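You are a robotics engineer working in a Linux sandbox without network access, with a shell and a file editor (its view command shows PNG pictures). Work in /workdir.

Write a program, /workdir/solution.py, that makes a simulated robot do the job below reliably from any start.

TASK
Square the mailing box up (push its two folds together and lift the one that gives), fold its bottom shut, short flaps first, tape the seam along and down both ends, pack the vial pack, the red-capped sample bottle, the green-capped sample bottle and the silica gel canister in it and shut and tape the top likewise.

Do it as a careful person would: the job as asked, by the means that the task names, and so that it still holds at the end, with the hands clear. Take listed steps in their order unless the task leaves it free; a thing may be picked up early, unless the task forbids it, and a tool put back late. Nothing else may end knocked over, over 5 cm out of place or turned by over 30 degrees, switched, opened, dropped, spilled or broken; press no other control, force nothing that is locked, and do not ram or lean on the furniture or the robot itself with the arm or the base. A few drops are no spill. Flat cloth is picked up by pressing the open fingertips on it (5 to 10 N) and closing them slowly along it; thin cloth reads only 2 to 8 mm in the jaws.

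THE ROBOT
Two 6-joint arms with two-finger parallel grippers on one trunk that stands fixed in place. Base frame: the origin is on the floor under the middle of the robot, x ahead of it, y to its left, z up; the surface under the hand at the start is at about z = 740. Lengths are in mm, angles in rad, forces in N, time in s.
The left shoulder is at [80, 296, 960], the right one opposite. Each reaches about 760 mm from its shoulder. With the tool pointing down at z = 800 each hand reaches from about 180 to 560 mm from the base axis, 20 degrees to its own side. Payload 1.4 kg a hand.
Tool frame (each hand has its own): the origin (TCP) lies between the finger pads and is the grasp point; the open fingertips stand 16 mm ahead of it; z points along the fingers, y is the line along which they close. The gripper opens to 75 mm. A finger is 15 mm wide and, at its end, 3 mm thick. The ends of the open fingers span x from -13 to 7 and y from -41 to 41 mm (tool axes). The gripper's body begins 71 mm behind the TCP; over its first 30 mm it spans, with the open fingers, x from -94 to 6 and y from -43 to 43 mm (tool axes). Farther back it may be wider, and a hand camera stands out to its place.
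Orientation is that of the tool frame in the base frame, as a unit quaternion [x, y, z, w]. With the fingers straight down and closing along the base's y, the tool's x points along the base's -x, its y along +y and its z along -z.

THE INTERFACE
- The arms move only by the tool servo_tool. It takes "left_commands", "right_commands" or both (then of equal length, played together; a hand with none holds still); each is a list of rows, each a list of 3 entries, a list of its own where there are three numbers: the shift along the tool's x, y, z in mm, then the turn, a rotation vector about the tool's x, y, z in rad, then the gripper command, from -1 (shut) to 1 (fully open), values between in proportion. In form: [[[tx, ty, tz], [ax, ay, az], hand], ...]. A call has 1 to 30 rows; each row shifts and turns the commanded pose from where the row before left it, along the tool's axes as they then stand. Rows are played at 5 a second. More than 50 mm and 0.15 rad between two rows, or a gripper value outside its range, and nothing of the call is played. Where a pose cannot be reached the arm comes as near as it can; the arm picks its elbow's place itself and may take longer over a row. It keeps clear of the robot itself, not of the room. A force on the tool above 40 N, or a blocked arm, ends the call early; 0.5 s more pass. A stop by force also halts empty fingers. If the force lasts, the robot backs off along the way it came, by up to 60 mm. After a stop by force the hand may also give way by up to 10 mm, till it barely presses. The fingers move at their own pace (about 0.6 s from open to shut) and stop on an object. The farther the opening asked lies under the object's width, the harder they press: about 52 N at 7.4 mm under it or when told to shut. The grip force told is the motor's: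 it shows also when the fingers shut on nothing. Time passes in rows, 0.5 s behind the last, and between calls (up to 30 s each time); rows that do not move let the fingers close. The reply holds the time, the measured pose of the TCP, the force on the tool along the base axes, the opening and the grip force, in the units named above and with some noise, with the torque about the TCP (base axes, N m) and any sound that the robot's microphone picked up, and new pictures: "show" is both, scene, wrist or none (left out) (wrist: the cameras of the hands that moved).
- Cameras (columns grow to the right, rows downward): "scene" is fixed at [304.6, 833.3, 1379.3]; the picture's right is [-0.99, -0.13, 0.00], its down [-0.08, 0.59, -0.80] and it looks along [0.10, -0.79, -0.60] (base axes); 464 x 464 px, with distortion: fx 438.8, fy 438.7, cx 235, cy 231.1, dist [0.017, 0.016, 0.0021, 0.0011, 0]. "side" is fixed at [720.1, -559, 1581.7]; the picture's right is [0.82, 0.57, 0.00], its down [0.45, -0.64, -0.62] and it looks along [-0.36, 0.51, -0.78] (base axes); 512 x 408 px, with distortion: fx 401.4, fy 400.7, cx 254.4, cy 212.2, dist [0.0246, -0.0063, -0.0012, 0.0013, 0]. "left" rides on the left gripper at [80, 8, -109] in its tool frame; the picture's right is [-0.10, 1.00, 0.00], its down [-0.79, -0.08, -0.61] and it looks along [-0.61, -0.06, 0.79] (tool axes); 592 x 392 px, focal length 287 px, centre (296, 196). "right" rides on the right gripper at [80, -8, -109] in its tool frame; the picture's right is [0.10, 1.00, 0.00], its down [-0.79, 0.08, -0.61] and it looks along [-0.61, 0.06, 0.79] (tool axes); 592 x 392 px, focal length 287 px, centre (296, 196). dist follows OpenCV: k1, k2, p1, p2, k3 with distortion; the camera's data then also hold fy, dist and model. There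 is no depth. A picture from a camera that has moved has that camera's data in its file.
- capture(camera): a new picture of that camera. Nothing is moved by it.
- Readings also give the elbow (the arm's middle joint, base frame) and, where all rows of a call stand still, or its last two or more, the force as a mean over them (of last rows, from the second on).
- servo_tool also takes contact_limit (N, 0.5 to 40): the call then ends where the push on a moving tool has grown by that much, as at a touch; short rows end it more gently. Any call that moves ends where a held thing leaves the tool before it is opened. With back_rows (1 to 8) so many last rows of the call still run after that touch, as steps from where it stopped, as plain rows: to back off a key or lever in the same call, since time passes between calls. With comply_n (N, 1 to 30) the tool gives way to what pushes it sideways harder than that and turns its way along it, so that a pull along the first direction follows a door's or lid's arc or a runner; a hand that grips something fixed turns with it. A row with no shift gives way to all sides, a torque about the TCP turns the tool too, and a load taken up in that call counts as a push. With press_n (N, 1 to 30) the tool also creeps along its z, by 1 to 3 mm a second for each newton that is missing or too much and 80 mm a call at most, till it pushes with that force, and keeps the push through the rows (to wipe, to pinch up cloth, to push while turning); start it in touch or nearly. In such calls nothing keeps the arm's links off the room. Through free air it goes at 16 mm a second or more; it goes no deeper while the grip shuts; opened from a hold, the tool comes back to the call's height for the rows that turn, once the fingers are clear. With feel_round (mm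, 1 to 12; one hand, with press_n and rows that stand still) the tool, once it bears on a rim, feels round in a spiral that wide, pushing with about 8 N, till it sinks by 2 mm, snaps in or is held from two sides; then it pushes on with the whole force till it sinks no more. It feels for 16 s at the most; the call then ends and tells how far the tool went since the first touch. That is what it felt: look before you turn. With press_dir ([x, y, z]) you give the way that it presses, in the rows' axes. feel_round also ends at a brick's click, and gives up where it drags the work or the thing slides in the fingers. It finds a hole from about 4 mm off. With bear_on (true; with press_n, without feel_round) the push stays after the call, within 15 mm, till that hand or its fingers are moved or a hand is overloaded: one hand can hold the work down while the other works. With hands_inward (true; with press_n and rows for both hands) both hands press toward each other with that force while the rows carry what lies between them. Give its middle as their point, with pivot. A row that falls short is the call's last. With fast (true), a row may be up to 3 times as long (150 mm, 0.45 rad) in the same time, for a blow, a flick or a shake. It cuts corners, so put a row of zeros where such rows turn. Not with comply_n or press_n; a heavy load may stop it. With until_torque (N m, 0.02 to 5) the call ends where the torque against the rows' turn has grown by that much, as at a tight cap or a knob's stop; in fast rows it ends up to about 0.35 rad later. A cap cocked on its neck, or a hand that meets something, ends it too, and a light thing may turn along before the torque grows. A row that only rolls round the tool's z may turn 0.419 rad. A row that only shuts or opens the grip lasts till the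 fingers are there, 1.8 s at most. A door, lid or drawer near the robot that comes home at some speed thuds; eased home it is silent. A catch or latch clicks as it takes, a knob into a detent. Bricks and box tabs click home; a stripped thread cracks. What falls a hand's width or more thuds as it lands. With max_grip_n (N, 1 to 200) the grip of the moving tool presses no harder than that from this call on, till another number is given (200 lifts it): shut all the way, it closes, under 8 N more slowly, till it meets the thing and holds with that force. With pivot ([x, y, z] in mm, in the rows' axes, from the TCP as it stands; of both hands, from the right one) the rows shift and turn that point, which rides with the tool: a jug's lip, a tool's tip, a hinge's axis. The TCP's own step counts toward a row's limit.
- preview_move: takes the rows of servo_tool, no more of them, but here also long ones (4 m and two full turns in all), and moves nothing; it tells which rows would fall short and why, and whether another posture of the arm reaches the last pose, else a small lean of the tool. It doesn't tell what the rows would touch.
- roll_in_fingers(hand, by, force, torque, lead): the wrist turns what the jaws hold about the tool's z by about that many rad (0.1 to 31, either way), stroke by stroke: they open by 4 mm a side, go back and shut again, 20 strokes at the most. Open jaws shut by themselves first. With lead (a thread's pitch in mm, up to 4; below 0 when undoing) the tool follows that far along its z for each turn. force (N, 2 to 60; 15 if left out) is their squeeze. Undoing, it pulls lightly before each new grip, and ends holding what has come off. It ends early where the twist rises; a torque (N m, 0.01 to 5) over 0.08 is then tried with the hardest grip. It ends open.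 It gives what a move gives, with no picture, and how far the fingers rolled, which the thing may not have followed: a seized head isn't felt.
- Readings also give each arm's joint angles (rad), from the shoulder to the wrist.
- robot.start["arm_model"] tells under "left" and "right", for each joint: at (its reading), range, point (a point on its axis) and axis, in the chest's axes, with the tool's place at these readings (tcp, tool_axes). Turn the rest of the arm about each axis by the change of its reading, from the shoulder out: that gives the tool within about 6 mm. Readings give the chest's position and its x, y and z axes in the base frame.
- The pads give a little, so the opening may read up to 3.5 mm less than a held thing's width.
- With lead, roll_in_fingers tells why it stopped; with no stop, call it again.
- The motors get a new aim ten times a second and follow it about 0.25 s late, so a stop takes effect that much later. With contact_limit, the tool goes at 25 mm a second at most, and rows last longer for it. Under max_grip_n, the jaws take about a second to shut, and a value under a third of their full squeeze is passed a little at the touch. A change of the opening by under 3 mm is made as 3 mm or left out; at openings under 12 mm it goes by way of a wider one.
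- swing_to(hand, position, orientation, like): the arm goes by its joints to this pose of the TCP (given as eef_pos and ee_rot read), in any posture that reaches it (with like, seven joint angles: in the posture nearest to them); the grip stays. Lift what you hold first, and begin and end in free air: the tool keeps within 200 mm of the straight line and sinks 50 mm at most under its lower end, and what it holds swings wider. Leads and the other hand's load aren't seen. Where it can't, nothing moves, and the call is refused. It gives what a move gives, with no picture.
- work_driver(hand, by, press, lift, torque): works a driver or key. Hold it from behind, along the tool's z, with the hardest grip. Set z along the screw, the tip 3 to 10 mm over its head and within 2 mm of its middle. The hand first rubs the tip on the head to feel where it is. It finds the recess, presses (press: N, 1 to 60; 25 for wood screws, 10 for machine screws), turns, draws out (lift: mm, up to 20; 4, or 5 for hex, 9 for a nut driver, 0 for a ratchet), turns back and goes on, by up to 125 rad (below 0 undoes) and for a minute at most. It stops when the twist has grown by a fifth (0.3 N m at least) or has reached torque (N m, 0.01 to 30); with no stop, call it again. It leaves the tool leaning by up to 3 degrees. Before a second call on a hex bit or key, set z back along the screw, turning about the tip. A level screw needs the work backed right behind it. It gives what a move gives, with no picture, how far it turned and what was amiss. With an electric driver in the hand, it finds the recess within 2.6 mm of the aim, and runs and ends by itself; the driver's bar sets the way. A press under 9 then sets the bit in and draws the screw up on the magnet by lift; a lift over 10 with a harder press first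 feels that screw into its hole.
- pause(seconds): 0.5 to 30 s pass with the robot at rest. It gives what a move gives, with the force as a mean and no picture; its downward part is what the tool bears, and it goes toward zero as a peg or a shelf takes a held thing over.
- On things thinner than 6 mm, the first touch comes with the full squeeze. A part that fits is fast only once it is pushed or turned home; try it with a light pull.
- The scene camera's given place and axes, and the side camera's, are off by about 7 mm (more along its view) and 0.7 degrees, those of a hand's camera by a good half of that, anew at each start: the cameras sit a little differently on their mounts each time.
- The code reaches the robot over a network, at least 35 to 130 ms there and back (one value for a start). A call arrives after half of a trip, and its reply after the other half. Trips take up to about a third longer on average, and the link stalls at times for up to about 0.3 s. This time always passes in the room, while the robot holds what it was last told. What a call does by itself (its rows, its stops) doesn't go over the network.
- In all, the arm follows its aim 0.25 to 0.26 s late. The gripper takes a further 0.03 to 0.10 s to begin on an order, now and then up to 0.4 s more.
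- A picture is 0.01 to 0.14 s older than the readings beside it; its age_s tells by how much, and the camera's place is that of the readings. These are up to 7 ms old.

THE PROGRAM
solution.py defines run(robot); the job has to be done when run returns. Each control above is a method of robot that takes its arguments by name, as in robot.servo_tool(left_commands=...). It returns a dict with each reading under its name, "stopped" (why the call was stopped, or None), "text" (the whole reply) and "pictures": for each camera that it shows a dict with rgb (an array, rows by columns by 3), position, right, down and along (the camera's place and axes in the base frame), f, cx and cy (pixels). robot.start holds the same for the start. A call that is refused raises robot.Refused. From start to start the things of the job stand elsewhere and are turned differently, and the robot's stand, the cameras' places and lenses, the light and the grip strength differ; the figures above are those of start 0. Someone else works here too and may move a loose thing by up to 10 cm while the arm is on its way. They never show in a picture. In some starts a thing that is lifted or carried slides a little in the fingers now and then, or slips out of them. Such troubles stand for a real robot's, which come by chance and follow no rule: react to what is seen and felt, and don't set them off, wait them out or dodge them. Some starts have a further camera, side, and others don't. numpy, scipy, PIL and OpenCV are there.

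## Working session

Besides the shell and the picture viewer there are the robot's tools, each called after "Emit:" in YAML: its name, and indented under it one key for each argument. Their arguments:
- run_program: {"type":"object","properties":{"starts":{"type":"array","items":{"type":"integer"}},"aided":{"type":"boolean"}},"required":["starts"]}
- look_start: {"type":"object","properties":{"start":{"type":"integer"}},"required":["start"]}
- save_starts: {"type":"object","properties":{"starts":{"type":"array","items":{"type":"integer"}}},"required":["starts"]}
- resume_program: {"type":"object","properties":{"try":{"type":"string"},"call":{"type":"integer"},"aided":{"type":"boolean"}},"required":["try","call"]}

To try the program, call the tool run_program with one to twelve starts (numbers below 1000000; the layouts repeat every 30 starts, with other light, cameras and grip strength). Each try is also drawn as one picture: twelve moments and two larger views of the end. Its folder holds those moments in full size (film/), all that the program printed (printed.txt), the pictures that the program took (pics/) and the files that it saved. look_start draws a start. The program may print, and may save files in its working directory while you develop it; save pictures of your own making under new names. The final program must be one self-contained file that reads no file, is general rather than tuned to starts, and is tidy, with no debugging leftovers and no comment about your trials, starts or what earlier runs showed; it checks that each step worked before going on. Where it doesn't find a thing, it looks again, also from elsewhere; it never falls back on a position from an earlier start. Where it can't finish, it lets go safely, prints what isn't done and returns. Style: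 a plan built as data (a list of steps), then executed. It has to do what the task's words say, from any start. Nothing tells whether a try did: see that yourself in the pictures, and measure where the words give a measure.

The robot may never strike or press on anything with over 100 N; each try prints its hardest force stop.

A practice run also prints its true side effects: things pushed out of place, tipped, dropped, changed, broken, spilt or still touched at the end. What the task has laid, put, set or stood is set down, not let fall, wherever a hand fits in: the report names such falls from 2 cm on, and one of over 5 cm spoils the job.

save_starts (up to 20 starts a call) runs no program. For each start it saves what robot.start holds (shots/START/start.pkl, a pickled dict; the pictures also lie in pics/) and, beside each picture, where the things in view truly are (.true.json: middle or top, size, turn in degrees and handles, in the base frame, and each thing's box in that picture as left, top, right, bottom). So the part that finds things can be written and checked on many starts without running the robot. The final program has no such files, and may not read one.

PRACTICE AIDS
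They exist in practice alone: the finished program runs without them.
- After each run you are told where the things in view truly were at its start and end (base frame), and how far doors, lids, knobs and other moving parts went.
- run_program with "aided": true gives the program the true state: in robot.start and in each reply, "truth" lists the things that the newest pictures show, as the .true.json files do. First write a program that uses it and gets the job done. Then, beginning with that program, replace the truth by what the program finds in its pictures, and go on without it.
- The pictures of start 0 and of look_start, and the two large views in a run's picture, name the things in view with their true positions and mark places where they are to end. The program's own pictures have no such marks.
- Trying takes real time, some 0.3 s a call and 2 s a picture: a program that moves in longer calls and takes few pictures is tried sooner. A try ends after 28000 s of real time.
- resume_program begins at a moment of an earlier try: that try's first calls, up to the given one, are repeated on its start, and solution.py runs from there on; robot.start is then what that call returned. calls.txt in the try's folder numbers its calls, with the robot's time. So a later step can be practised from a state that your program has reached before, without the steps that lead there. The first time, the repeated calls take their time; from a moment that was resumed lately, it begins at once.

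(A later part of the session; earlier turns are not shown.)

```bash
cd /workdir && cat src/f_job.py src/g_arrange.py
```

```text
# ---------------------------------------------------------------- the job's state, and looking

VIEWPOINTS = [(270, 220, 1000, 90), (510, 220, 1000, 120), (450, 160, 1060, -90), (270, 400, 1060, -90), (270, 160, 1000, -60)]
TIP = vec(0, 0, 16)


class Job:
    def __init__(self, robot):
        self.rig = Rig(robot)
        self.box = self.table = self.gun_home = self.gun_in_hand = None
        self.things, self.attempt, self.trim, self.lane = {}, 0, np.zeros(4), 0.0


def mirrored(hand, x, y, z):
    """A place given for the left hand, or its mirror image for the right."""
    return vec(x, y * SIDE[hand], z)


def overlook(job, *hands):
    """Takes the hands up and back to where their cameras see the box."""
    target = vec(430, 0, TABLE) if job.box is None else level(job.box.middle, job.box.corners()[..., 2].mean())
    job.rig.travel(**{hand: gazing(hand, mirrored(hand, 200, 290, 1170), target)._replace(grip=OPEN) for hand in hands})


def sure(fit, loose):
    limits = np.r_[2.2, 2.2, 4, 2, 2, 0.9, 3, np.full(8, np.inf)]
    return fit.share > max(0.66, 0.84 - 0.04 * len(fit.counts)) and fit.counts[:, 0].sum() > 60 and (fit.doubt < np.maximum(limits, 0.05 * loose)).all()


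def search(job, views, loose, others):
    """Fits the box as it is expected; failing that, in the other shapes that it may have and in places round about."""
    eyes = job.rig.eyes
    fit = eyes.fit(views, job.box, loose)
    if fit.share < 0.8:
        starts = [job.box.changed(np.r_[far * heading(way), 0, 0, 20 * (-1) ** (way // 45) * (far < 60), np.zeros(9)])
                  for far in (45, 95) for way in range(0, 360, 45)]
        rough = max((eyes.fit(views, start, loose * 1.5, (30, 20, 12, 6)) for start in [*others, *starts]), key=lambda f: f.share)
        fit = max(fit, eyes.fit(views, rough.box, loose, (10, 6, 4, 3)), key=lambda f: f.share)
    return fit


def look(job, loose, free=HANDS, others=()):
    """Finds the box again, with one camera after another until that is sure; the free hands may move for it."""
    rig, views = job.rig, []
    for moved in ((), free):
        if moved:
            overlook(job, *moved)
        worth = {}
        for name in moved or (*HANDS, *rig.fixed):
            outlook = rig.outlook(name)
            worth[name] = len(outlook.rim(job.box.corners())[0]) * (norm(outlook.frame[:3, 3] - job.box.middle) > 230)
        for name in sorted((name for name in worth if worth[name] > 30), key=worth.get, reverse=True):
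            views.append(rig.view(name))
            fit = search(job, views, loose, others)
            if sure(fit, loose):
                job.box = fit.box
                return fit
    raise Trouble("the box is not where it should be")


def survey(job):
    """Finds the flat box, and learns the arms' and cameras' errors from pictures of it. Then finds the other things."""
    rig = job.rig
    overlook(job, *HANDS)
    views = [rig.view(name) for name in (*rig.fixed, *HANDS)]
    box = rig.eyes.fit(views, spot_flat_box(views), looseness(25, 6), (40, 24, 16, 10, 6, 4)).box
    box = right_way_round(views, box)
    target = np.clip(flat_place(box)[0], vec(380, -90, 0), vec(500, 90, TABLE))
    for x, y, z, roll in VIEWPOINTS:
        rig.travel(**{hand: gazing(hand, mirrored(hand, x, y, z), target, roll * SIDE[hand]) for hand in HANDS})
        rig.pause(0.5)
        views += [rig.view(hand) for hand in HANDS]
    rig.travel(**{hand: gazing(hand, mirrored(hand, 260, 400, 1130), mirrored(hand, 420, 440, TABLE)) for hand in HANDS})
    rig.pause(0.5)
    views += [rig.view(hand) for hand in HANDS]
    fit = rig.eyes.fit(views, box, looseness(25, 6), (40, 24, 16, 10, 6, 4, 3, 3))
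    if fit.share < 0.8 or (fit.counts[:, 0] < 0.5 * fit.counts[:, 1] - 10).any():
        raise Trouble("the pictures of the flat box do not agree")
    rig.eyes.learn(fit)
    job.box, job.table, job.things = fit.box, bare_table(views), {}
    for kind in (*ITEMS, GUN):
        job.things[kind.name] = find(job, kind, views)
    job.gun_home = job.things[GUN.name]


def find(job, kind, views, near=None):
    """Where a thing stands: by these views, or else by new ones from other places."""
    rig, others = job.rig, [place[:3, 3] for name, place in job.things.items() if name != kind.name]
    hands = sorted(HANDS, key=lambda hand: 0 if near is None else -near[1] * SIDE[hand])
    stations = [(hand, x, y) for hand in hands for x, y in ((400, 330), (540, 150), (300, 130), (520, 480))]
    while True:
        place = spot(kind, views, near, taken=others)
        if place is not None:
            return place
        if not stations:
            raise Trouble(f"the {kind.name} is not in sight")
        hand, x, y = stations.pop(0)
        rig.travel(**{hand: gazing(hand, mirrored(hand, 170 + 0.3 * x, 130 + 0.6 * y, 1170), mirrored(hand, x, y, TABLE))})
        views, near = [rig.view(hand)], None


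# ---------------------------------------------------------------- picking up and setting down

FLAT_PLACE, FLAT_ANGLE = vec(430, -45, TABLE), -90
GRASP_HEIGHT = {VIALS.name: 33, RED.name: 69, GREEN.name: 69, CANISTER.name: 35}
GRASP_WIDTH = {VIALS.name: 45, RED.name: 27, GREEN.name: 27, CANISTER.name: 44, GUN.name: 22}
GUN_REST = pose(vec(480, -420, TABLE), turn(Z, 70))
GUN_BALLS = np.vstack([beads(vec(-180, -24, 29), vec(100, -50, 29), 25, 10), beads(10 * Z, 10 * Z, 62, 1)])
GENTLE, HARD = {"max_grip_n": 18}, {"max_grip_n": 200}


def obstacles(job, but=None):
    """Balls that cover the things on the table."""
    shapes = {VIALS.name: beads(vec(-20, 0, 16), vec(20, 0, 16), 28, 3), CANISTER.name: beads(20 * Z, 20 * Z, 28, 1), GUN.name: GUN_BALLS}
    balls = [beads(-1000 * Z, -1000 * Z, 1, 1)]
    for name, place in job.things.items():
        if name != but:
            shape = shapes.get(name, beads(20 * Z, 52 * Z, 20, 2))
            balls.append(np.c_[carry(place, shape[:, :3]), shape[:, 3]])
    return np.vstack(balls)


def clearance(a, b):
    return (np.linalg.norm(a[:, None, :3] - b[None, :, :3], axis=2) - a[:, None, 3] - b[None, :, 3]).min()


def grasp_pose(job, hand, kind, place, lean=0):
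    """The pose in which the hand holds the thing at that place with most room, and how much room that is."""
    rig, point, others = job.rig, place[:3, 3] + GRASP_HEIGHT[kind.name] * Z, obstacles(job, kind.name)
    outward = azimuth(point - rig.arms[hand].base)
    angles = azimuth(place[:3, 0]) + vec(0, 180) if kind.period else outward + np.arange(-100, 101, 10)

    def room(tool):
        balls = rig.arms[hand].balls(tool, GRASP_WIDTH[kind.name] + 24)
        column = np.hypot(*(balls[-34:, :2] - rig.arms[hand].base[:2]).T) - balls[-34:, 3] - 85
        return min(rig.slack(hand, Goal(tool)), clearance(balls, others) + 4, column.min(), 25) - abs(wrap(azimuth(-tool[:3, 0]) - outward)) / 50

    tool = max((pose(point, turn(Z, angle) @ turn(Y, -lean) @ DOWN) for angle in angles), key=room)
    return tool, room(tool)


def above(job, hand, tool, height, grip=None):
    return Goal(job.rig.within_reach(hand, shifted(tool, height * Z)), grip)


def holds(job, hand, kind):
    return abs(job.rig.width(hand) - GRASP_WIDTH[kind.name]) < 9


def take(job, hand, kind, grasp, squeeze):
    """Shuts the fingers on the thing, having looked at it from close by. `grasp` tells the tool's pose for its place."""
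    rig, wide, height = job.rig, opening(GRASP_WIDTH[kind.name] + 30), 130 if kind is GUN else 75
    tool = grasp(job.things[kind.name])
    for _ in range(4):
        rig.travel(**{hand: above(job, hand, tool, 170, OPEN)})
        rig.move(hold=1, **{hand: above(job, hand, tool, height, OPEN)})
        job.things[kind.name] = place = find(job, kind, [rig.view(hand)], job.things[kind.name][:3, 3])
        before, tool = tool, grasp(place)
        if norm(tool[:3, 3] - before[:3, 3]) < 20 and norm(rig.point(hand) - tool[:3, 3]) < height + 35:
            break
    rig.move(**{hand: above(job, hand, tool, 65, wide)})
    rig.settle(**{hand: Goal(shifted(tool, 36 * Z))})
    rig.play({hand: [(shifted(rig.aim[hand], -36 * Z), None)]}, 10, 4, 1)
    rig.set_grip(hand, SHUT, **squeeze)
    if not holds(job, hand, kind):
        rig.set_grip(hand, OPEN)
        raise Trouble(f"the fingers missed the {kind.name}")
    return tool


def pick(job, hand, kind, lean=0):
    """Lifts the thing. Returns how far above its foot it is held."""
    def grasp(place):
        tool, room = grasp_pose(job, hand, kind, place, lean)
        if room < -6:
            raise Trouble(f"there is no room to take the {kind.name}")
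        return tool

    tool = take(job, hand, kind, grasp, GENTLE)
    height = job.rig.point(hand)[2] - TABLE
    job.rig.move(pace=15, **{hand: [above(job, hand, tool, 30), above(job, hand, tool, 110)]})
    return height


def reaches(job, hand, kind, place):
    """The least lean with which the hand has room to take the thing there, or None."""
    return next((lean for lean in (0, 12, 24, 36, 48) if grasp_pose(job, hand, kind, place, lean)[1] > 2), None)


# ---------------------------------------------------------------- making room

def flat_outline(centre, angle, margin):
    """The chart's cells that the flat box covers there."""
    return (np.abs((Chart.XY - centre[:2]) @ turn(Z, angle)[:2, :2]) < vec(205, 137) + margin).all(-1)


def next_flat_place(centre, angle):
    """Where the next push takes the flat box: it comes away from the back of the table before it turns far."""
    shift, swing = FLAT_PLACE - centre, wrap(FLAT_ANGLE - angle)
    if abs(swing) > 35 and shift[0] < -30:
        swing = 0
    return centre + shift * min(1, 130 / (norm(shift) + 1e-6)), angle + np.clip(swing, -36, 36)


def work_area(job):
    """The cells that the box, the hands and the gun will sweep, widened by a thing's size."""
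    x, y = np.moveaxis(Chart.XY, 2, 0)
    area = (y < 275) & ((y > -345) | (x > 340))
    centre, angle = flat_place(job.box)
    for _ in range(8):
        after, turned = next_flat_place(centre, angle)
        for part in (0, 0.33, 0.67):
            area |= flat_outline(centre + (after - centre) * part, angle + (turned - angle) * part, 50)
        centre, angle = after, turned
    return area


def parking_place(job, hand, kind, lean):
    """A place on bare table, outside the work area, where the hand can set the thing down and take it again."""
    edge = cv2.distanceTransform(job.table.astype(np.uint8), cv2.DIST_L2, 3) * Chart.CELL
    apart = np.min([Chart.distance(ball) - ball[3] for ball in obstacles(job, kind.name)[1:]], 0)
    out = Chart.distance(job.rig.arms[hand].base)
    score = np.minimum(edge, 55) * 2 + np.minimum(apart, 95) - np.abs(out - 340) / 8 - Chart.distance(job.things[kind.name][:3, 3]) / 20
    score[work_area(job) | (edge < (50 if kind.period else 27)) | (apart < 45) | (out < 205) | (out > 470)] = -np.inf
    score[Chart.XY[..., 1] * SIDE[hand] < 0] = -np.inf
    while score.max() > -np.inf:
        point = level(Chart.XY[np.unravel_index(score.argmax(), score.shape)], TABLE)
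        place = pose(point, turn(Z, azimuth(point - job.rig.arms[hand].base)))
        if min(grasp_pose(job, hand, kind, place, angle)[1] for angle in (0, lean)) > 1:
            return place
        score[Chart.distance(point) < 18] = -np.inf
    return None


def park(job, kind):
    """Sets a thing aside if it stands in the way or where it could not be taken upright later."""
    rig, place = job.rig, job.things[kind.name]
    hands = sorted(HANDS, key=lambda hand: -place[1, 3] * SIDE[hand])
    if not work_area(job)[Chart.distance(place[:3, 3]) < (30 if kind.period else 5)].any() and reaches(job, hands[0], kind, place) == 0:
        return
    for hand in hands:
        lean = reaches(job, hand, kind, place)
        target = None if lean is None else parking_place(job, hand, kind, lean)
        if target is not None:
            break
    else:
        raise Trouble(f"there is no place for the {kind.name}")
    height = pick(job, hand, kind, lean)
    tool = shifted(grasp_pose(job, hand, kind, target, lean)[0], (height - GRASP_HEIGHT[kind.name]) * Z)
    rig.travel(pace=30, **{hand: above(job, hand, tool, 115)})
    rig.move(pace=15, **{hand: Goal(shifted(tool, 15 * Z))})
    rig.settle(**{hand: Goal(shifted(tool, -1 * Z))})
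    if not holds(job, hand, kind):
        raise Trouble(f"the {kind.name} slipped out of the fingers")
    rig.set_grip(hand, opening(GRASP_WIDTH[kind.name] + 22))
    job.things[kind.name] = target
    rig.move(pace=20, **{hand: [above(job, hand, tool, 40), above(job, hand, tool, 150)]})


def prodding(job, hand, point, press=0.0, drag=NONE):
    """Shut fingertips at the point, leaning outward as far as the arm needs."""
    out = level(point - job.rig.arms[hand].base)
    lean = np.interp(norm(out), (350, 480, 620), (10, 22, 48))
    return touching(point, axes(unit(out) * sin(lean) - Z * cos(lean), -out), TIP, SHUT, drag - press * Z)


def slide(job, centre, after, swing, offsets, press):
    """Pushes the box over the table with a fingertip of each hand on its top."""
    rig = job.rig

    def points(part):
        return {hand: centre + (after - centre) * part + turn(Z, swing * part) @ offsets[hand] for hand in HANDS}

    def goals(part, force, up=0, pull=0.0, extra=None):
        ahead = points(part + 0.01)
        return {hand: prodding(job, hand, point + up * Z + (extra[hand] if extra else 0), force, pull * unit(ahead[hand] - point + 1e-9))
                for hand, point in points(part).items()}

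    def path(*stages):
        return {hand: [stage[hand] for stage in stages] for hand in HANDS}

    rig.travel(**goals(0, 0, 60))
    rig.move(pace=10, hold=1, **path(goals(0, 0, 6), goals(0, press)))
    starts = {hand: rig.point(hand, TIP) - point for hand, point in points(0).items()}
    rig.move(pace=9, hold=1, **path(*[goals(part, press, pull=0.35 * press) for part in np.linspace(0, 1, 5)]))
    extra = {hand: NONE for hand in HANDS}
    for _ in range(3):
        lags = {hand: level(point + starts[hand] - rig.point(hand, TIP)) for hand, point in points(1).items()}
        if max(map(norm, lags.values())) < 3:
            break
        extra = {hand: extra[hand] + np.clip(lags[hand], -15, 15) for hand in HANDS}
        rig.move(pace=6, hold=1, **goals(1, press, pull=0.35 * press, extra=extra))
    rig.move(pace=12, **path(goals(1, press), goals(1, 0), goals(1, 0, 50)))


def place_flat_box(job):
    for _ in range(7):
        overlook(job, *HANDS)
        look(job, looseness(30, 10))
        centre, angle = flat_place(job.box)
        if norm(centre - FLAT_PLACE) < 16 and abs(wrap(angle - FLAT_ANGLE)) < 5:
            return
        after, turned = next_flat_place(centre, angle)
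        nearer = np.clip(vec(400, 0, TABLE) - centre, -35, 35)
        offsets = {hand: nearer + 10 * Z + turn(Z, (angle - turned) / 2) @ mirrored(hand, 0, 85, 0) for hand in HANDS}
        slide(job, centre, after, turned - angle, offsets, 6)
        job.box = flat_box(after, turned)
    raise Trouble("the flat box will not slide into place")
```

```bash
cd /workdir && cat src/h_box.py src/i_flaps.py
```

```text
# ---------------------------------------------------------------- squaring the box and standing it up

FOLDING_ANGLE = 109
BOTTOM_PLACE, PACKING_PLACE, TIPPING_PLACE = vec(420, -15, TABLE), vec(410, -10, TABLE), vec(480, 0, TABLE)


def square_up(job):
    """The left hand stops one fold. The right pushes the other toward it and lifts it, well past square, as card springs back."""
    rig = job.rig
    centre, angle = flat_place(job.box)
    along, slant, most = heading(angle), (40, 48, 34)[job.attempt % 3], 27 + 3 * min(job.attempt, 2)

    def leaning(lean):
        return axes(along * sin(lean) - Z * cos(lean), cross(along, Z))

    def stop(force, off=0, up=0):
        return touching(centre - (208 + off) * along + up * Z, leaning(slant), TIP, SHUT, force * along - min(9, force) * Z)

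    def span():
        return norm(rig.point("right", TIP - 37.5 * Y) - rig.point("left", TIP))

    def push(force, off=0, up=0):
        return touching(centre + (202 + off) * along + up * Z, leaning(-12), TIP - 37.5 * Y, OPEN, -force * along + np.sign(up - 1) * Z * (force > 0))

    def cradle(shear, press=0, lift=0, up=0):
        """One finger on the upper wall and one behind the fold press it toward the short wall's foot and swing it on."""
        wall = along * cos(shear) + Z * sin(shear)
        point = centre - (38 - max(0, shear - 85) / 3) * along + (2 * CARD + up) * Z + SHORT * wall
        return touching(point, leaning(-12), TIP + 37.5 * Y, OPEN, lift * (Z * cos(shear) - along * sin(shear)) - press * wall)

    def raise_fold(*stages):
        goals = [cradle(shear, press, 3.5) for shear, press in stages]
        rig.move(pace=10, left=[stop(-goal.force @ along) for goal in goals], right=goals)

    if job.box.shear < 60:
        rig.travel(left=stop(0, 17, 130), right=push(0, 23, 130))
        rig.move(left=stop(0, 17, 40), right=push(0, 23, 40))
        rig.move(pace=8, left=[stop(0, 14, -3), stop(0, -8, -3)], right=push(0, 25, -4))
        rig.move(pace=10, hold=1, left=stop(10), right=push(10))
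        centre, flat = centre + along * ((rig.point("left", TIP) - centre) @ along + 203), span()
        for force in (19, most):
            rig.move(pace=12, left=stop(force), right=push(force))
        rig.move(pace=6, hold=3, left=stop(most), right=push(most, -1, 28))
        raise_fold((20, 20), (30, 14), (45, 10))
        tell(f"span {span()-flat:.0f}")
        if span() > flat - 14:
            rig.move(pace=10, left=[stop(7), stop(0, 20), stop(0, 20, 90)], right=[push(7), push(0, 20), push(0, 20, 90)])
            raise Trouble("the fold did not give")
        raise_fold((60, 8), (75, 8), (90, 8), (105, 8))
        tell(f"span {span()-flat:.0f}")
        rig.move(pace=10, left=stop(0), right=cradle(105, 8, 2))
        rig.move(pace=15, left=[stop(0, 30, 25), stop(0, 65, 130), stop(0, 90, 230)])
        overlook(job, "left")
    else:
        rig.travel(right=cradle(job.box.shear, up=70))
        rig.move(pace=10, right=[cradle(job.box.shear), cradle(job.box.shear, 9), cradle(105, 9, 2)])
    rig.move(pace=10, right=[cradle(shear, 4, 4) for shear in (115, 125, 135, 142)])
    rig.pause(5)
    tell("over")
    rig.move(pace=10, right=[cradle(shear) for shear in range(135, 89, -15)] + [cradle(88, up=45)])
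    overlook(job, "right")
    job.box = replace(job.box, shear=88.0)
    look(job, looseness(25, 8, 15), others=[replace(job.box, shear=shear) for shear in (2.2, 30.0, 60.0)])
    if job.box.shear < 78:
        raise Trouble("the box has not come up square")


def stand_up(job, place):
    """Pinches the upper flap at the near end and tips the box up onto its far end."""
    rig, box = job.rig, job.box
    half = WALL_HEIGHTS[0] / 2 + (FLAP if box.flaps[0, 0] < 45 else 3)
    start, first = level(box.middle, TABLE), azimuth(-box.frame[:3, 2])
    pinch = axes(heading(-32), heading(58))

    def at(tip, pitch, up=0, back=0, grip=None):
        frame = turn(Z, first + wrap(FOLDING_ANGLE - 90 - first) * tip / 90) @ turn(Y, tip)
        middle = start + (place - start) * tip / 90 + (half * sin(tip) + 87 * cos(tip) + up) * Z
        return touching(middle + frame @ vec(-111, 20, 85), frame @ turn(Y, pitch) @ pinch, back * Z, grip)

    rig.travel(left=at(0, 22, 80, 55, 0.0))
    rig.move(left=at(0, 22, 0, 55))
    rig.move(pace=10, hold=1, left=at(0, 22, 5))
    rig.set_grip("left", SHUT, **HARD)
    if not 1 < rig.width("left") < 8:
        rig.move(left=at(0, 22, 0, 60, 0.0))
        raise Trouble("the fingers missed the flap")
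    rig.move(pace=15, swing=6, left=[at(tip, max(5, 22 - tip / 2), 15) for tip in range(15, 91, 15)])
    rig.move(pace=6, hold=1, left=at(90, 2.5, -3))
    rig.set_grip("left", 0.0)
    rig.move(pace=15, left=at(90, 0, 20, 70))
    overlook(job, *HANDS)
    job.box = upright_box(place, FOLDING_ANGLE, np.array([box.flaps[0], np.zeros(4)]))
    look(job, looseness(25, 10, 5, upper=[8] * 4))


def lid(box):
    """The frame on the upright box's top: x along the seam toward the left hand, y toward the robot."""
    return pose(box.middle + WALL_HEIGHTS[0] / 2 * Z, box.frame[:3, :3])


def on_box(job, point, rotation, tip, grip=None, force=NONE):
    """Like touching, but in the axes of the box's top."""
    frame = lid(job.box)
    return touching(carry(frame, point), frame[:3, :3] @ rotation, tip, grip, frame[:3, :3] @ force)


def face_robot(job):
    """Slides the taped box to where both hands reach its end walls."""
    for _ in range(5):
        frame = lid(job.box)
        centre, angle = frame[:3, 3] + 2 * Z, azimuth(frame[:3, 0])
        if norm(level(centre - TIPPING_PLACE)) < 22 and abs(angle - 90) < 7:
            return
        after = level(TIPPING_PLACE, centre[2])
        slide(job, centre, after, 90 - angle, {hand: 85 * SIDE[hand] * frame[:3, 0] + 15 * frame[:3, 1] for hand in HANDS}, 5)
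        overlook(job, *HANDS)
        job.box = upright_box(after, 90, job.box.flaps)
        look(job, looseness(25, 10))
    raise Trouble("the box will not slide into place")


def tip_over(job):
    """Lifts the box between two fingertips, off its middle, so that it swings onto its side with the open end nearest."""
    rig, frame = job.rig, lid(job.box)
    start, first = carry(frame, vec(0, 60, -50)), azimuth(frame[:3, 0])
    top, end = level(start, 990) + 20 * X, level(start, 884) + 35 * X

    def both(*stages):
        return {hand: [at(hand, *stage) for stage in stages] for hand in HANDS}

    def at(hand, point, roll, force=0, gap=0):
        inward, way = -SIDE[hand] * heading(first), heading(first - 90) * cos(50) - Z * sin(50)
        rotation = axes(way * cos(78) + inward * sin(78), -way) @ turn(Z, SIDE[hand] * (128 - roll))
        return touching(point - (124.5 + gap) * inward, rotation, TIP, SHUT, force * inward + 0.6 * Z * (force > 0))

    rig.travel(**{hand: at(hand, start + 110 * Z, 0, 0, 40) for hand in HANDS})
    rig.move(pace=20, **both((start, 0, 0, 30)))
    rig.settle(**{hand: at(hand, start, 0, 0, 10) for hand in HANDS})
    rig.move(pace=8, hold=1, **both((start, 0, 11)))
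    rig.move(pace=8, swing=4.5, hold=3, **both((top, 75, 11)))
    tell("top")
    rig.move(pace=8, swing=4.5, hold=1, **both((end, 90, 11)))
    rig.move(pace=10, **both((end, 90, 0, 30), (end + 110 * Z, 90, 0, 40)))
    overlook(job, *HANDS)
    upright, back = job.box, heading(first + 90)
    job.box = Box(pose(level(end, TABLE + CARD + SHORT / 2), axes(back, cross(Z, back))), 90.0, upright.flaps[::-1])
    look(job, looseness(25, 10, 5), others=[upright])
    if job.box.frame[2, 2] > 0.5:
        raise Trouble("the box has not tipped over")


# ---------------------------------------------------------------- folding the flaps

TAPING_PLACE, TAPING_ANGLE = vec(430, -105, TABLE), 130
FAR, NEAR = 0, 2
CREASE = 152


def with_flaps(box, angles):
    """The box with some of its upper flaps at new angles."""
    flaps = box.flaps.copy()
    flaps[1, list(angles)] = list(angles.values())
    return replace(box, flaps=flaps)


def fold_short_flaps(job):
    """Both hands fold a short flap each, keeping pace so that the box stays put, and crease it far down into the box."""
    rig = job.rig

    def way(hand, angle):
        return Z * cos(angle) - SIDE[hand] * X * sin(angle)

    def at(hand, angle, force=0.0, gap=0.0, out=0.0):
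        inward, face = -SIDE[hand] * X, way(hand, angle - 90)
        lean, radius = np.interp(angle, (0, 45, 90, 135, 170), (12, 24, 38, 28, 4)), np.interp(angle, (70, 135), (67, 60))
        twist = np.interp(angle, (0, 45, 90, 135), (10, 5, -10, -5)) * (hand == "right")
        gap += 2 + (FLAP - radius) * np.tan(np.radians(max(0, 43 - lean - angle)))
        return on_box(job, -LONG / 2 * inward - 4 * Z + (radius + out) * way(hand, angle) + gap * face,
                      turn(face, twist) @ axes(inward * sin(lean) - Z * cos(lean), -inward),
                      vec(np.interp(angle + lean, (80, 100), (-13, 7)), 0, 16), 0.2, -force * face)

    def folded(hand):
        return min(range(-10, 171, 2), key=lambda angle: norm(at(hand, angle).tool[:3, 3] - rig.point(hand)))

    def slipped(hand, angle):
        """How far the fingertip has slid toward the flap's hinge."""
        return (at(hand, angle).tool[:3, 3] - rig.point(hand)) @ job.box.frame[:3, :3] @ way(hand, angle)

    rig.travel(**{hand: at(hand, 0, 0, 35, 25) for hand in HANDS})
    rig.move(pace=12, **{hand: at(hand, 0, 0, 12) for hand in HANDS})
    aim, angles, forces, outs = 0, dict.fromkeys(HANDS, 0), dict.fromkeys(HANDS, 2.0), dict.fromkeys(HANDS, 0.0)
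    for _ in range(26):
        rig.move(pace=8, hold=1, **{hand: at(hand, aim, forces[hand], out=outs[hand]) for hand in HANDS})
        for hand in HANDS:
            angles[hand] = folded(hand)
            forces[hand] = np.clip(forces[hand] + 0.18 * (aim - angles[hand]), 1, 14)
            outs[hand] = np.clip(outs[hand] + 0.6 * slipped(hand, angles[hand]), -8, 16)
        if min(angles.values()) > 84 or max(slipped(hand, angles[hand]) for hand in HANDS) > 32:
            break
        aim = min(angles.values()) + 13
    tell(f"n{_} {angles}")
    if min(angles.values()) > 84:
        rig.move(pace=10, hold=2, **{hand: [at(hand, angle, 4) for angle in np.linspace(105, CREASE, 5)] for hand in HANDS})
        rig.pause(10)
        angles = {hand: folded(hand) for hand in HANDS}
    tell(f"reached {angles}")
    rig.move(pace=12, **{hand: [at(hand, angle, 0, 3) for angle in np.linspace(angles[hand], min(75, angles[hand]), 6)]
                         + [at(hand, min(50, angles[hand] - 20), 0, 10, 30)] for hand in HANDS})
    overlook(job, *HANDS)
    job.box = with_flaps(job.box, {1: 92, 3: 92})
    look(job, looseness(20, 8, 5, upper=(8, 0, 8, 0)))
    if min(angles.values()) < CREASE - 12:
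        raise Trouble("a short flap did not go all the way down")


def flap_pinch(job, side, angle, back=0.0, press=0.0, up=0.0, grip=None):
    """The left hand's hold on the end of a long flap that stands at that angle."""
    inward = Y if side == FAR else -Y
    roll, lead = (turn(cross(Z, inward), a) for a in (angle, angle + 5 * (press > 0)))
    point = -SHORT / 2 * inward + roll @ vec(102, 0, 58) + up * Z
    return on_box(job, point, lead @ axes(-X * cos(20) - Z * sin(20), -Z), back * Z, grip, -press * Z)


def pinch_long_flap(job, side):
    rig, angle = job.rig, job.box.flaps[1, side]
    rig.travel(left=flap_pinch(job, side, angle, 65, up=45, grip=0.0))
    rig.move(left=flap_pinch(job, side, angle, 55))
    rig.settle(left=flap_pinch(job, side, angle))
    rig.set_grip("left", SHUT, **HARD)
    if not 1 < rig.width("left") < 8:
        rig.move(left=flap_pinch(job, side, angle, 60, grip=0.0))
        raise Trouble("the fingers missed the flap")


def turn_for_taping(job):
    """Carries the pinched box to where the tape gun reaches all of its seam."""
    start, first, path = job.box.middle, azimuth(job.box.frame[:3, 0]), []
    for part, up in ((0, 4), (0.25, 4), (0.5, 4), (0.75, 4), (1, 4), (1, 0)):
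        job.box = upright_box(start + (TAPING_PLACE - start) * part, first + (TAPING_ANGLE - first) * part, job.box.flaps)
        path.append(flap_pinch(job, FAR, job.box.flaps[1, FAR], up=up))
    job.rig.move(pace=12, swing=3.5, hold=2, left=path)
    look(job, looseness(15, 8, 5, upper=(8, 0, 5, 0)), ("right",))


def fold_long_flap(job, side):
    """Rolls a long flap down over the short ones and creases it. It springs back half way."""
    rig = job.rig
    pinch_long_flap(job, side)
    if side == FAR:
        turn_for_taping(job)
    first = job.box.flaps[1, side]
    rig.move(pace=8, swing=4.5, hold=1, left=[flap_pinch(job, side, angle, press=7) for angle in np.linspace(first, 78, 6)])
    rig.pause(10)
    tell("rolled")
    rig.move(pace=10, hold=1, left=[flap_pinch(job, side, 60, press=3), flap_pinch(job, side, 46, press=1)])
    rig.set_grip("left", -0.4)
    rig.move(pace=12, left=[flap_pinch(job, side, 46, 60), flap_pinch(job, side, 46, 65, up=60)])
    overlook(job, "left")
    before, job.box = job.box, with_flaps(job.box, {side: 46})
    look(job, looseness(15, 6, 5, upper=(12, 0, 12, 0)), others=[before])
    if job.box.flaps[1, side] < 33:
        raise Trouble("a long flap has not folded")
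```

```bash
cd /workdir && cat src/j_tape.py src/k_pack.py src/z_plan.py src/dev.py
```

```text
# ---------------------------------------------------------------- the tape gun

HANDLE, ROLLER, GUN_MIDDLE = vec(-100, -24.5, 29), vec(106.5, -58, 31), vec(-15, -12.5, 24)
GUN_WEIGHT = 4.6
TAPING_GRASP = pose(HANDLE + 3 * X, axes(-Z, X))
ROLL_RIMS = ((55.0, 1), (39.5, -1))
HALFWAY = pose(vec(450, -450, 1080), turn(Z, 20) @ turn(Y, -60) @ DOWN)


def gun_pose(job):
    return job.rig.tool("right") @ job.gun_in_hand


def bearing_gun(job, gun, force=NONE):
    """The goal that has the gun in that pose, bears its weight and pushes with its roller."""
    roller, weight = carry(gun, ROLLER), GUN_WEIGHT * Z
    return Goal(gun @ inverse(job.gun_in_hand), None, force + weight, roller, cross(carry(gun, GUN_MIDDLE) - roller, weight) / 1000)


def gun_above(job, place, height):
    return bearing_gun(job, above(job, "right", place @ inverse(job.gun_in_hand), height).tool @ job.gun_in_hand)


def measure_gun(job, on_table=False):
    """Fits the rims of the roll of tape to the hand's own picture. On the table the gun lies level; in the air it may tilt."""
    rig, view = job.rig, job.rig.view("right")
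    gun, ways = gun_pose(job), np.array([heading(angle) for angle in range(110, 251, 2)])
    rims = np.vstack([ways * radius + GUN.height * Z for radius, _ in ROLL_RIMS])
    outward = np.vstack([ways * sign for _, sign in ROLL_RIMS])
    freedoms = np.eye(6)[[0, 1, 2 if on_table else 4]]
    if on_table:
        gun = gun @ pose(HANDLE) @ pose(NONE, turn(Y, np.degrees(gun[2, 0]))) @ pose(-HANDLE)

    def moved(twist):
        return gun @ pose(HANDLE) @ nudge(twist) @ pose(-HANDLE)

    for reach in (60, 40, 20, 10, 5, 4):
        pixels = view.project(carry(gun, rims))
        normals = view.project(carry(gun, rims + outward)) - pixels
        normals /= np.linalg.norm(normals, axis=1, keepdims=True)
        offsets = view.find_edges(pixels, normals, reach)
        found = np.isfinite(offsets) & (pixels[:, 1] > 5)
        if found.sum() < 25:
            raise Trouble("the gun does not sit in the hand as it should")
        rates = np.array([((view.project(carry(moved(f * 0.01), rims)) - pixels) * normals).sum(1) / 0.01 for f in freedoms]).T
        gun = moved(np.linalg.lstsq(rates[found], offsets[found], rcond=None)[0] @ freedoms)
    job.gun_in_hand = inverse(rig.tool("right")) @ gun


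def take_gun(job, grasp):
    rig = job.rig
    tool = take(job, "right", GUN, lambda place: place @ grasp, HARD)
    job.gun_in_hand = inverse(rig.tool("right")) @ shifted(rig.tool("right") @ inverse(grasp), (tool[2, 3] - rig.point("right")[2]) * Z)
    if grasp is TAPING_GRASP:
        measure_gun(job, on_table=True)
    rig.held = np.c_[carry(job.gun_in_hand, GUN_BALLS[:, :3]), GUN_BALLS[:, 3]]
    rig.move(pace=12, right=[gun_above(job, job.things[GUN.name], height) for height in (25, 100)])


def lay_gun(job, place):
    rig = job.rig
    rig.travel(pace=25, right=gun_above(job, place, 100))
    if not holds(job, "right", GUN):
        raise Trouble("the gun slipped out of the fingers")
    rig.move(pace=15, right=gun_above(job, place, 30))
    rig.settle(right=gun_above(job, place, 14))
    tool = place @ inverse(job.gun_in_hand)
    rig.move(pace=6, hold=1, right=[bearing_gun(job, place), Goal(tool)])
    rig.set_grip("right", opening(60))
    job.things[GUN.name], job.gun_in_hand, rig.held = place, None, rig.held[:0]
    rig.move(pace=20, right=[above(job, "right", tool, 50), above(job, "right", tool, 150)])


def move_gun(job, home):
    """Carries the gun between its home and the place where the hand can take it the way round that taping needs."""
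    rig, target = job.rig, job.gun_home if home else GUN_REST
    grasps = [pose(HANDLE - 5 * X, turn(Y, -lean) @ DOWN) for lean in (0, 10, 20, 30, 40)]
    take_gun(job, max(grasps, key=lambda g: min(6, *[rig.slack("right", Goal(p @ g)) for p in (job.things[GUN.name], target)])))
    lay_gun(job, target)


# ---------------------------------------------------------------- taping
# Places are in the axes of the box's top. The tape runs up the far end (-x), along the seam and down the near end.

TAPE_DRAG = 1.5
FAR_END = ((-62, -40, 2), (-62, -40, 4.5), (-46, -40, 4.5), (-30, -40, 4.5), (-14, -40, 4))
FIRST_HALF = ((-108, -32, 5), (-95, -22, 7), (-78, -12, 8), (-60, -5, 9))
SECOND_HALF = ((-30, 0, 8), (0, 5, 8), (30, 10, 8), (58, 10, 8), (82, 15, 8), (100, 35, 7), (108, 55, 6), (112, 68, 4))
NEAR_END = ((12, 74, 3), (16, 74, 5.5), (27, 74, 5.5), (38, 74, 5.5), (51, 62, 5.5), (64, 62, 5.5))


def roll_to(job, point, lean, force=NONE, pace=8):
    """Leads the gun's roller to a point on the line of the seam, and returns where on that line it got to."""
    frame, attitude = lid(job.box), axes(Y, -X * sin(lean) - Z * cos(lean))
    gun = frame @ pose(point + (job.lane + job.trim[0]) * Y, turn(job.trim[1:]) @ attitude) @ pose(-ROLLER)
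    goal = bearing_gun(job, gun, frame[:3, :3] @ force)
    if pace:
        job.rig.move(pace=pace, swing=3.5 * pace / 8, hold=2, right=goal)
    else:
        job.rig.travel(pace=30, right=goal)
    reached = inverse(frame) @ gun_pose(job)
    roller, most = carry(reached, ROLLER), vec(25, 8, 8, 8)
    job.trim = np.clip(job.trim - 0.5 * np.r_[roller[1] - job.lane, rotvec(reached[:3, :3] @ attitude.T)], -most, most)
    gtell(job, (point[0], point[2], lean, force[0], force[2]), roller)
    return roller * (X + Z)


def roll_along(job, at, normal, stages):
    """Rolls over one face, through stages (place, lean, push). Each push is counted from where the roller was found to bear."""
    ahead = cross(Y, normal)
    for place, lean, push in stages:
        at = roll_to(job, place * ahead + (at @ normal) * normal, lean, TAPE_DRAG * ahead - push * normal)
    return at


def round_edge(job, at, normal, lean, push):
    """Creeps on until the roller sinks in beyond the face's edge."""
    ahead = cross(Y, normal)
    for creep in range(8, 56, 4):
        now = roll_to(job, at + creep * ahead, lean, TAPE_DRAG * ahead - push * normal)
        if (at - now) @ normal > 8:
            return now
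    raise Trouble("the roller does not get round the edge")


def heard(job, sound):
    """Whether that sound has come since this was last asked."""
    lines, job.rig.heard = job.rig.heard, []
    return any(sound in line for line in lines)


def line_up(job):
    """Sights along the seam with the hand that holds the flaps, and moves the gun's lane so that the roller lies on it."""
    view, frame = job.rig.view("left"), lid(job.box)
    roller, across = carry(inverse(frame) @ gun_pose(job), ROLLER), np.arange(-50, 50.1, 0.5)

    def profiles(image, places):
        return view.sample(image, view.project(carry(frame, places[:, None] + across[:, None] * Y)))

    places = np.linspace(vec(-70, 0, 2), vec(20, 0, 2), 19)
    red = profiles(view.colour[..., 0], places)
    darkness = (cv2.blur(red, (15, 1)) - red) * (np.abs(across) < 17)
    lines = [(middle, slope) for middle in np.arange(-14, 14.1, 0.5) for slope in np.arange(-0.06, 0.061, 0.005)]
    middle, slope = max(lines, key=lambda line: sum(np.interp(line[0] + line[1] * p[0], across, row) for p, row in zip(places, darkness)))
    orange = profiles(view.tape(), np.linspace(vec(roller[0], 0, roller[2] - 8), vec(roller[0], 0, roller[2] + 22), 16)).mean(0)
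    window = np.convolve(orange - 0.3, np.ones(96), "same")
    if window.max() < 15:
        raise Trouble("the roller is not in sight")
    job.lane = roller[1] - across[window > window.max() - 0.5].mean() + middle + slope * -LONG / 2
    tell(f"lane {job.lane:.1f} seam {middle} {slope:.3f} roller {across[window > window.max() - 0.5].mean():.1f} {window.max():.0f}")


def seam_hold(job, along, force, up=0.0, lean=28):
    """The left hand's open fingers hold both long flaps down."""
    return on_box(job, vec(along, 0, 2 + up), axes(-X * sin(lean) - Z * cos(lean), X), vec(7, 0, 16), OPEN, -force * Z)


def edge_hold(job, force, up=0.0):
    """The left hand's shut fingers hold the box down beside the tape's lane."""
    way = heading(-50)
    return on_box(job, vec(95, -68, 2 + up), axes(-way * sin(45) - Z * cos(45), -way), vec(-7, 0, 16), SHUT, -force * Z)


def tape_seam(job):
    rig = job.rig
    take_gun(job, TAPING_GRASP)
    rig.travel(pace=25, right=bearing_gun(job, HALFWAY @ job.gun_in_hand))
    rig.travel(left=seam_hold(job, 145, 0, 85, 40))
    rig.move(left=seam_hold(job, 45, 0, 75, 40))
    for up, force in ((30, 3), (10, 6), (0, 12), (0, 16)):
        rig.move(pace=8, hold=1, left=seam_hold(job, 45, force, up))
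    job.box, job.trim, job.lane = with_flaps(job.box, {FAR: 90, NEAR: 90}), np.zeros(4), 0.0
    tell("held")
    roll_to(job, vec(-185, 0, 30), -35, pace=0)
    measure_gun(job)
    roll_to(job, vec(-165, 0, 20), -40)
    line_up(job)
    for extra in (0, 1.5, 3):
        roll_to(job, vec(-162, 0, -62), -40, pace=16)
        roll_to(job, vec(-152, 0, -62), -40)
        heard(job, "rip")
        at = roll_along(job, vec(-136, 0, 0), -X, np.array(FAR_END) + vec(0, 0, extra))
        if heard(job, "rip"):
            break
        roll_to(job, vec(-160, 0, -14), -40)
    else:
        raise Trouble("the tape does not take on the far end")
    at = roll_along(job, round_edge(job, at, -X, -38, 3), Z, FIRST_HALF)
    rig.move(pace=12, left=[seam_hold(job, 45, 0), seam_hold(job, 65, 0, 45)])
    rig.travel(left=edge_hold(job, 0, 45))
    rig.move(pace=12, left=edge_hold(job, 0, 10))
    for force in (8, 16):
        rig.move(pace=10, hold=1, left=edge_hold(job, force))
    at = roll_along(job, at, Z, SECOND_HALF)
    at = roll_along(job, round_edge(job, at, Z, 72, 3.5), X, NEAR_END)
    heard(job, "snap")
    for lean in (50, 40, 34, 28, 20):
        at = roll_along(job, at, X, [(62, lean, 4)])
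        if heard(job, "snap"):
            break
    roll_to(job, vec(170, 0, -60), 25)
    roll_to(job, vec(175, 0, 50), 15, pace=16)
    roll_to(job, vec(0, 0, 90), 0, pace=24)
    rig.move(pace=15, left=[edge_hold(job, 0), edge_hold(job, 0, 90)])
    rig.travel(pace=25, right=bearing_gun(job, HALFWAY @ job.gun_in_hand))
    overlook(job, "left")
    measure_gun(job)
    lay_gun(job, GUN_REST)
    overlook(job, "right")
    look(job, looseness(15, 8, 5, upper=(8, 0, 8, 0)))


# ---------------------------------------------------------------- packing

FLOOR = TABLE + 7
BERTHS = {VIALS.name: (0, -27), RED.name: (-17, -21), GREEN.name: (18, 3), CANISTER.name: (-21, 34)}


def in_box(job, hand, along, across, height):
    """The tool pointing down into the box, closing across it."""
    frame = lid(job.box)
    return pose(level(carry(frame, vec(along, across, 0)), FLOOR + height), axes(-Z, SIDE[hand] * frame[:3, 0]))


def pack(job, kind):
    """Stands the thing near the middle of the box, where the short flaps will pass it."""
    rig, place = job.rig, job.things[kind.name]
    hand = "left" if place[1, 3] > 0 else "right"
    height = pick(job, hand, kind)
    tool = in_box(job, hand, *BERTHS[kind.name], height)
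    rig.move(**{hand: above(job, hand, rig.tool(hand), 110)})
    rig.travel(pace=30, **{hand: above(job, hand, tool, 215)})
    if not holds(job, hand, kind):
        raise Trouble(f"the {kind.name} slipped out of the fingers")
    rig.move(pace=15, **{hand: [above(job, hand, tool, up) for up in (170, 130, 95)]})
    rig.settle(**{hand: above(job, hand, tool, 75)})
    rig.move(pace=10, **{hand: above(job, hand, tool, 40)})
    rig.settle(**{hand: Goal(shifted(tool, 8 * Z))})
    rig.play({hand: [(shifted(rig.aim[hand], -10 * Z), None)]}, 5, 4, 1)
    rig.set_grip(hand, opening(GRASP_WIDTH[kind.name] + 10))
    del job.things[kind.name]
    if kind is VIALS:
        rig.move(pace=12, **{hand: Goal(shifted(tool, 40 * Z))})
        rig.move(pace=12, hold=2, **{hand: Goal(in_box(job, hand, 0, 5, 75), SHUT)})
        rig.move(pace=8, hold=1, **{hand: [Goal(in_box(job, hand, 0, across, 32)) for across in (5, -37)]})
        tool = in_box(job, hand, 0, -20, 32)
    rig.move(pace=15, **{hand: [above(job, hand, tool, up) for up in (0, 40, 80, 130, 200)]})
    overlook(job, hand)
    look(job, looseness(15, 6, 3, upper=[5] * 4))
    itell(job)


# ---------------------------------------------------------------- the plan

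Step = namedtuple("Step", "name act arguments tries", defaults=((), 3))


def shutting(end):
    return [Step(f"{end}: fold the short flaps", fold_short_flaps),
            Step(f"{end}: fold the far long flap", fold_long_flap, (FAR,)),
            Step(f"{end}: fold the near long flap", fold_long_flap, (NEAR,)),
            Step(f"{end}: tape the seam", tape_seam)]


PLAN = [
    Step("find the box and the things", survey),
    *[Step(f"make room: {kind.name}", park, (kind,)) for kind in ITEMS],
    Step("slide the flat box into reach", place_flat_box),
    Step("lay the tape gun ready", move_gun, (False,)),
    Step("square the box up", square_up),
    Step("stand it bottom up", stand_up, (BOTTOM_PLACE,)),
    *shutting("bottom"),
    Step("turn the box to face the robot", face_robot),
    Step("tip it onto its side", tip_over),
    Step("stand it on its bottom", stand_up, (PACKING_PLACE,)),
    *[Step(f"pack the {kind.name}", pack, (kind,)) for kind in ITEMS],
    *shutting("top"),
    Step("put the tape gun back", move_gun, (True,)),
]


def execute(job, steps):
    for number, step in enumerate(steps):
        for job.attempt in range(step.tries):
            try:
                step.act(job, *step.arguments)
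                break
            except Trouble as trouble:
                print(f"{step.name}: {trouble}")
                return
        else:
            print("Not done:", "; ".join(step.name for step in steps[number:]))
            return


def run(robot):
    execute(Job(robot), PLAN)


# ================= DEV =================
import pickle, base64, time, traceback
np.set_printoptions(precision=1,suppress=True,linewidth=220)
LOG=[]; SNAP=[]; TR={}; VIEWS=[]; BASE=0; RESUME=None; ONLY=None; UPTO=None; FITS=[]
def _pack(o):
    if isinstance(o,Spy): return {'__spy':1}
    if isinstance(o,tuple) and hasattr(o,'_fields'): return {'__nt':type(o).__name__,'v':[_pack(x) for x in o]}
    if isinstance(o,Kind): return {'__k':o.name}
    if isinstance(o,dict) and 'rgb' in o: return dict(o,rgb=None,__shape=o['rgb'].shape)
    if isinstance(o,dict): return {k:_pack(v) for k,v in o.items() if k not in(('pictures','truth','arm_model') if 'text' in o else ())}
    if isinstance(o,(list,tuple)): return type(o)(_pack(x) for x in o)
    if hasattr(o,'__dict__') and type(o).__name__ in globals(): return {'__c':type(o).__name__,'v':_pack(o.__dict__)}
    return o
def _unpack(o,spy):
    if isinstance(o,dict):
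        if '__spy' in o: return spy
        if '__k' in o: return [k for k in (*ITEMS,GUN) if k.name==o['__k']][0]
        if '__shape' in o: return dict(o,rgb=np.zeros(o['__shape'],np.uint8))
        if '__nt' in o: return globals()[o['__nt']](*[_unpack(x,spy) for x in o['v']])
        if '__c' in o:
            x=object.__new__(globals()[o['__c']]); x.__dict__.update(_unpack(o['v'],spy)); return x
        return {k:_unpack(v,spy) for k,v in o.items()}
    if isinstance(o,(list,tuple)): return type(o)(_unpack(x,spy) for x in o)
    return o
class Spy:
    def __init__(s,r): s._r=r; s.start=r.start; s.Refused=r.Refused; s._take('start',r.start)
    def _take(s,n,r):
        LOG.append((n,{k:v for k,v in r.items() if k not in('pictures','arm_model')},JOB and dict(JOB.rig.aim)))
        for t in r.get('truth') or []: TR[t['name'].replace('mailing box ','')]=dict(t,at=len(LOG))
        if r.get('stopped'): print('  !stop',BASE+len(LOG)-1,r['stopped'][:150])
    def __getattr__(s,n):
        def f(**k):
            try: r=getattr(s._r,n)(**k)
            except s.Refused: LOG.append((n,{},None)); raise
            s._take(n,r); return r
        return f
JOB=None
_view=Rig.view
def _v(self,name):
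    v=_view(self,name); v.no=BASE+len(LOG)-1; VIEWS.append((v.no,name,v.reading,self.reply.get(name+'_width'),v.balls,self.eyes.errors.copy())); return v
Rig.view=_v
_fit=Eyes.fit
def _f(self,views,box,loose,*a,**k):
    r=_fit(self,views,box,loose,*a,**k); FITS.append(([getattr(v,'no',0) for v in views],_pack(box),loose,_pack(r.box),r.share,r.counts)); return r
Eyes.fit=_f
def sh(n): return ''.join(w[0] for w in n.split())
def truebox():
    """true frame origin and long axis from the newest truth"""
    m=TR.get('mailing box'); k=max((TR[n] for n in('back wall','left wall','right wall') if n in TR),key=lambda t:t['at'],default=None)
    if not m or not k: return None
    fl=max((TR[n] for n in('front bottom flap','front top flap','back bottom flap','back top flap') if n in TR),key=lambda t:t['at'])
    z=-vec(*k['axis']) if 0 else vec(*k['axis']); x=heading(m['yaw']) if abs(fl['axis'][2])<.05 else vec(*fl['axis']); return vec(*m['centre']),x,z
def T(tag='',cams=None):
    if JOB is None: return
    for c in (JOB.rig.fixed if cams is None else cams): JOB.rig.view(c)
    tell(tag)
def tell(tag=''):
    b=JOB.box; o=''; t=truebox() if TR else None
    if b is not None:
        o=f"box {b.frame[:3,3].round()} az{azimuth(b.frame[:3,0]):.0f} sh{b.shear:.0f} fl{b.flaps[1].round()}"
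        if t:
            w=b.corners()[:4].mean(1)[[0,2]]; e=min((t[0]-x for x in w),key=norm); o+=f" err{e.round()} {wrap(azimuth(t[1])-azimuth(b.frame[:3,0]),180):.1f}"
    print(f"[{BASE+len(LOG)-1} t{JOB.rig.reply['time_s']:.0f}] {tag}",o,' '.join(f"{sh(n)}={t['now']:.0f}" for n,t in TR.items() if 'now' in t and abs(t['now'])>3 and n not in('right wall','back wall')))
def truelid():
    t=truebox(); b=JOB.box
    if not t: return lid(b)
    x=level(t[1]); x=unit(x)*np.sign(x@b.frame[:3,0]); n=cross(Z,x); c=t[0]-86.75*n*np.sign((t[0]-b.middle)@n)
    ws=[vec(*TR[k]['centre']) for k in('left wall','right wall') if k in TR and TR[k]['at']==TR['mailing box']['at']]
    if ws: c=c+x*np.mean([(w-c)@x-121.75*np.sign((w-c)@x) for w in ws])
    return pose(c+50.5*Z,axes(Z,x))
def gtrue(job):
    from scipy.optimize import least_squares
    t=TR['blue tape gun']; c=vec(*t['centre']); v=vec(*t['handles'][0])-c; G0=gun_pose(job)[:3,:3]
    def res(w):
        G=turn(w)@G0; hz=np.hypot(*G[:2,0])
        return np.r_[(G@vec(-94,-16.8,0)-v)/.5,(np.degrees(np.arccos(G[2,2]))-t['tilt'])/.4,wrap(azimuth(G[:,0])-t['yaw'])*hz/.4,w/3]
    G=turn(least_squares(res,np.zeros(3)+.01).x)@G0; return pose(c+G@vec(35,7.5,-29),G)
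GT=[0]
def gtell(job,cmd,roller):
    h=''.join(l[7] for e in LOG[GT[0]:] for l in e[1].get('text','').split('\n') if l.startswith('heard')); GT[0]=len(LOG); o=''
    if 'blue tape gun' in TR:
        g=inverse(truelid())@gtrue(job); o=f"{carry(g,ROLLER).round()} l{np.degrees(np.arctan2(-g[0,0],-g[2,0])):.0f} sk{g[0,2]*57:.0f} ti{g[2,2]*57:.0f}"
    if VERB: print(' ',*[f'{c:.0f}' for c in cmd],roller.round(),o,h)
VERB=True
def itell(job):
    if TR: f=inverse(truelid()); print('   ',[(k.name[0],carry(f,vec(*TR[k.name]['centre'])).round(),TR[k.name].get('tilt')) for k in ITEMS if k.name in TR and k.name not in job.things])
def run(robot):
    global JOB
    spy=Spy(robot); first=0; t0=time.time()
    if RESUME: name,st,tr=pickle.loads(base64.b64decode(RESUME)); JOB=_unpack(st,spy); TR.update({k:dict(v,at=0) for k,v in tr.items()}); first=[s.name for s in PLAN].index(name) if name else 0; JOB.rig.eyes.arms=JOB.rig.arms
    else: JOB=Job(spy)
    steps=PLAN[first:]
    if UPTO: steps=steps[:[UPTO in s.name for s in steps].index(True)+1]
    def wrapstep(s):
        def act(job,*a):
            SNAP.append((BASE+len(LOG)-1,s.name,_pack(job),dict(TR)))
            r=s.act(job,*a); tell(s.name[:22]); return r
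        return s._replace(act=act)
    try:
        if ONLY: globals()[ONLY](JOB)
        else: execute(JOB,[wrapstep(s) for s in steps])
        SNAP.append((BASE+len(LOG)-1,PLAN[first+len(steps)].name if first+len(steps)<len(PLAN) and not ONLY else None,_pack(JOB),dict(TR)))
    except Exception: print(traceback.format_exc()[-900:])
    finally: pickle.dump(dict(log=LOG,snap=SNAP,views=VIEWS,fits=FITS,base=BASE),open('log.pkl','wb')); print('real',round(time.time()-t0),'s',len(VIEWS),'pics')
_out=[]
import builtins
def print(*a,**k):
    l=' '.join(map(str,a)); open('dev.txt','a').write(l+'\n')
    if not l.startswith((' ','[')) or l.startswith('  !'): builtins.print(l[:260])
```

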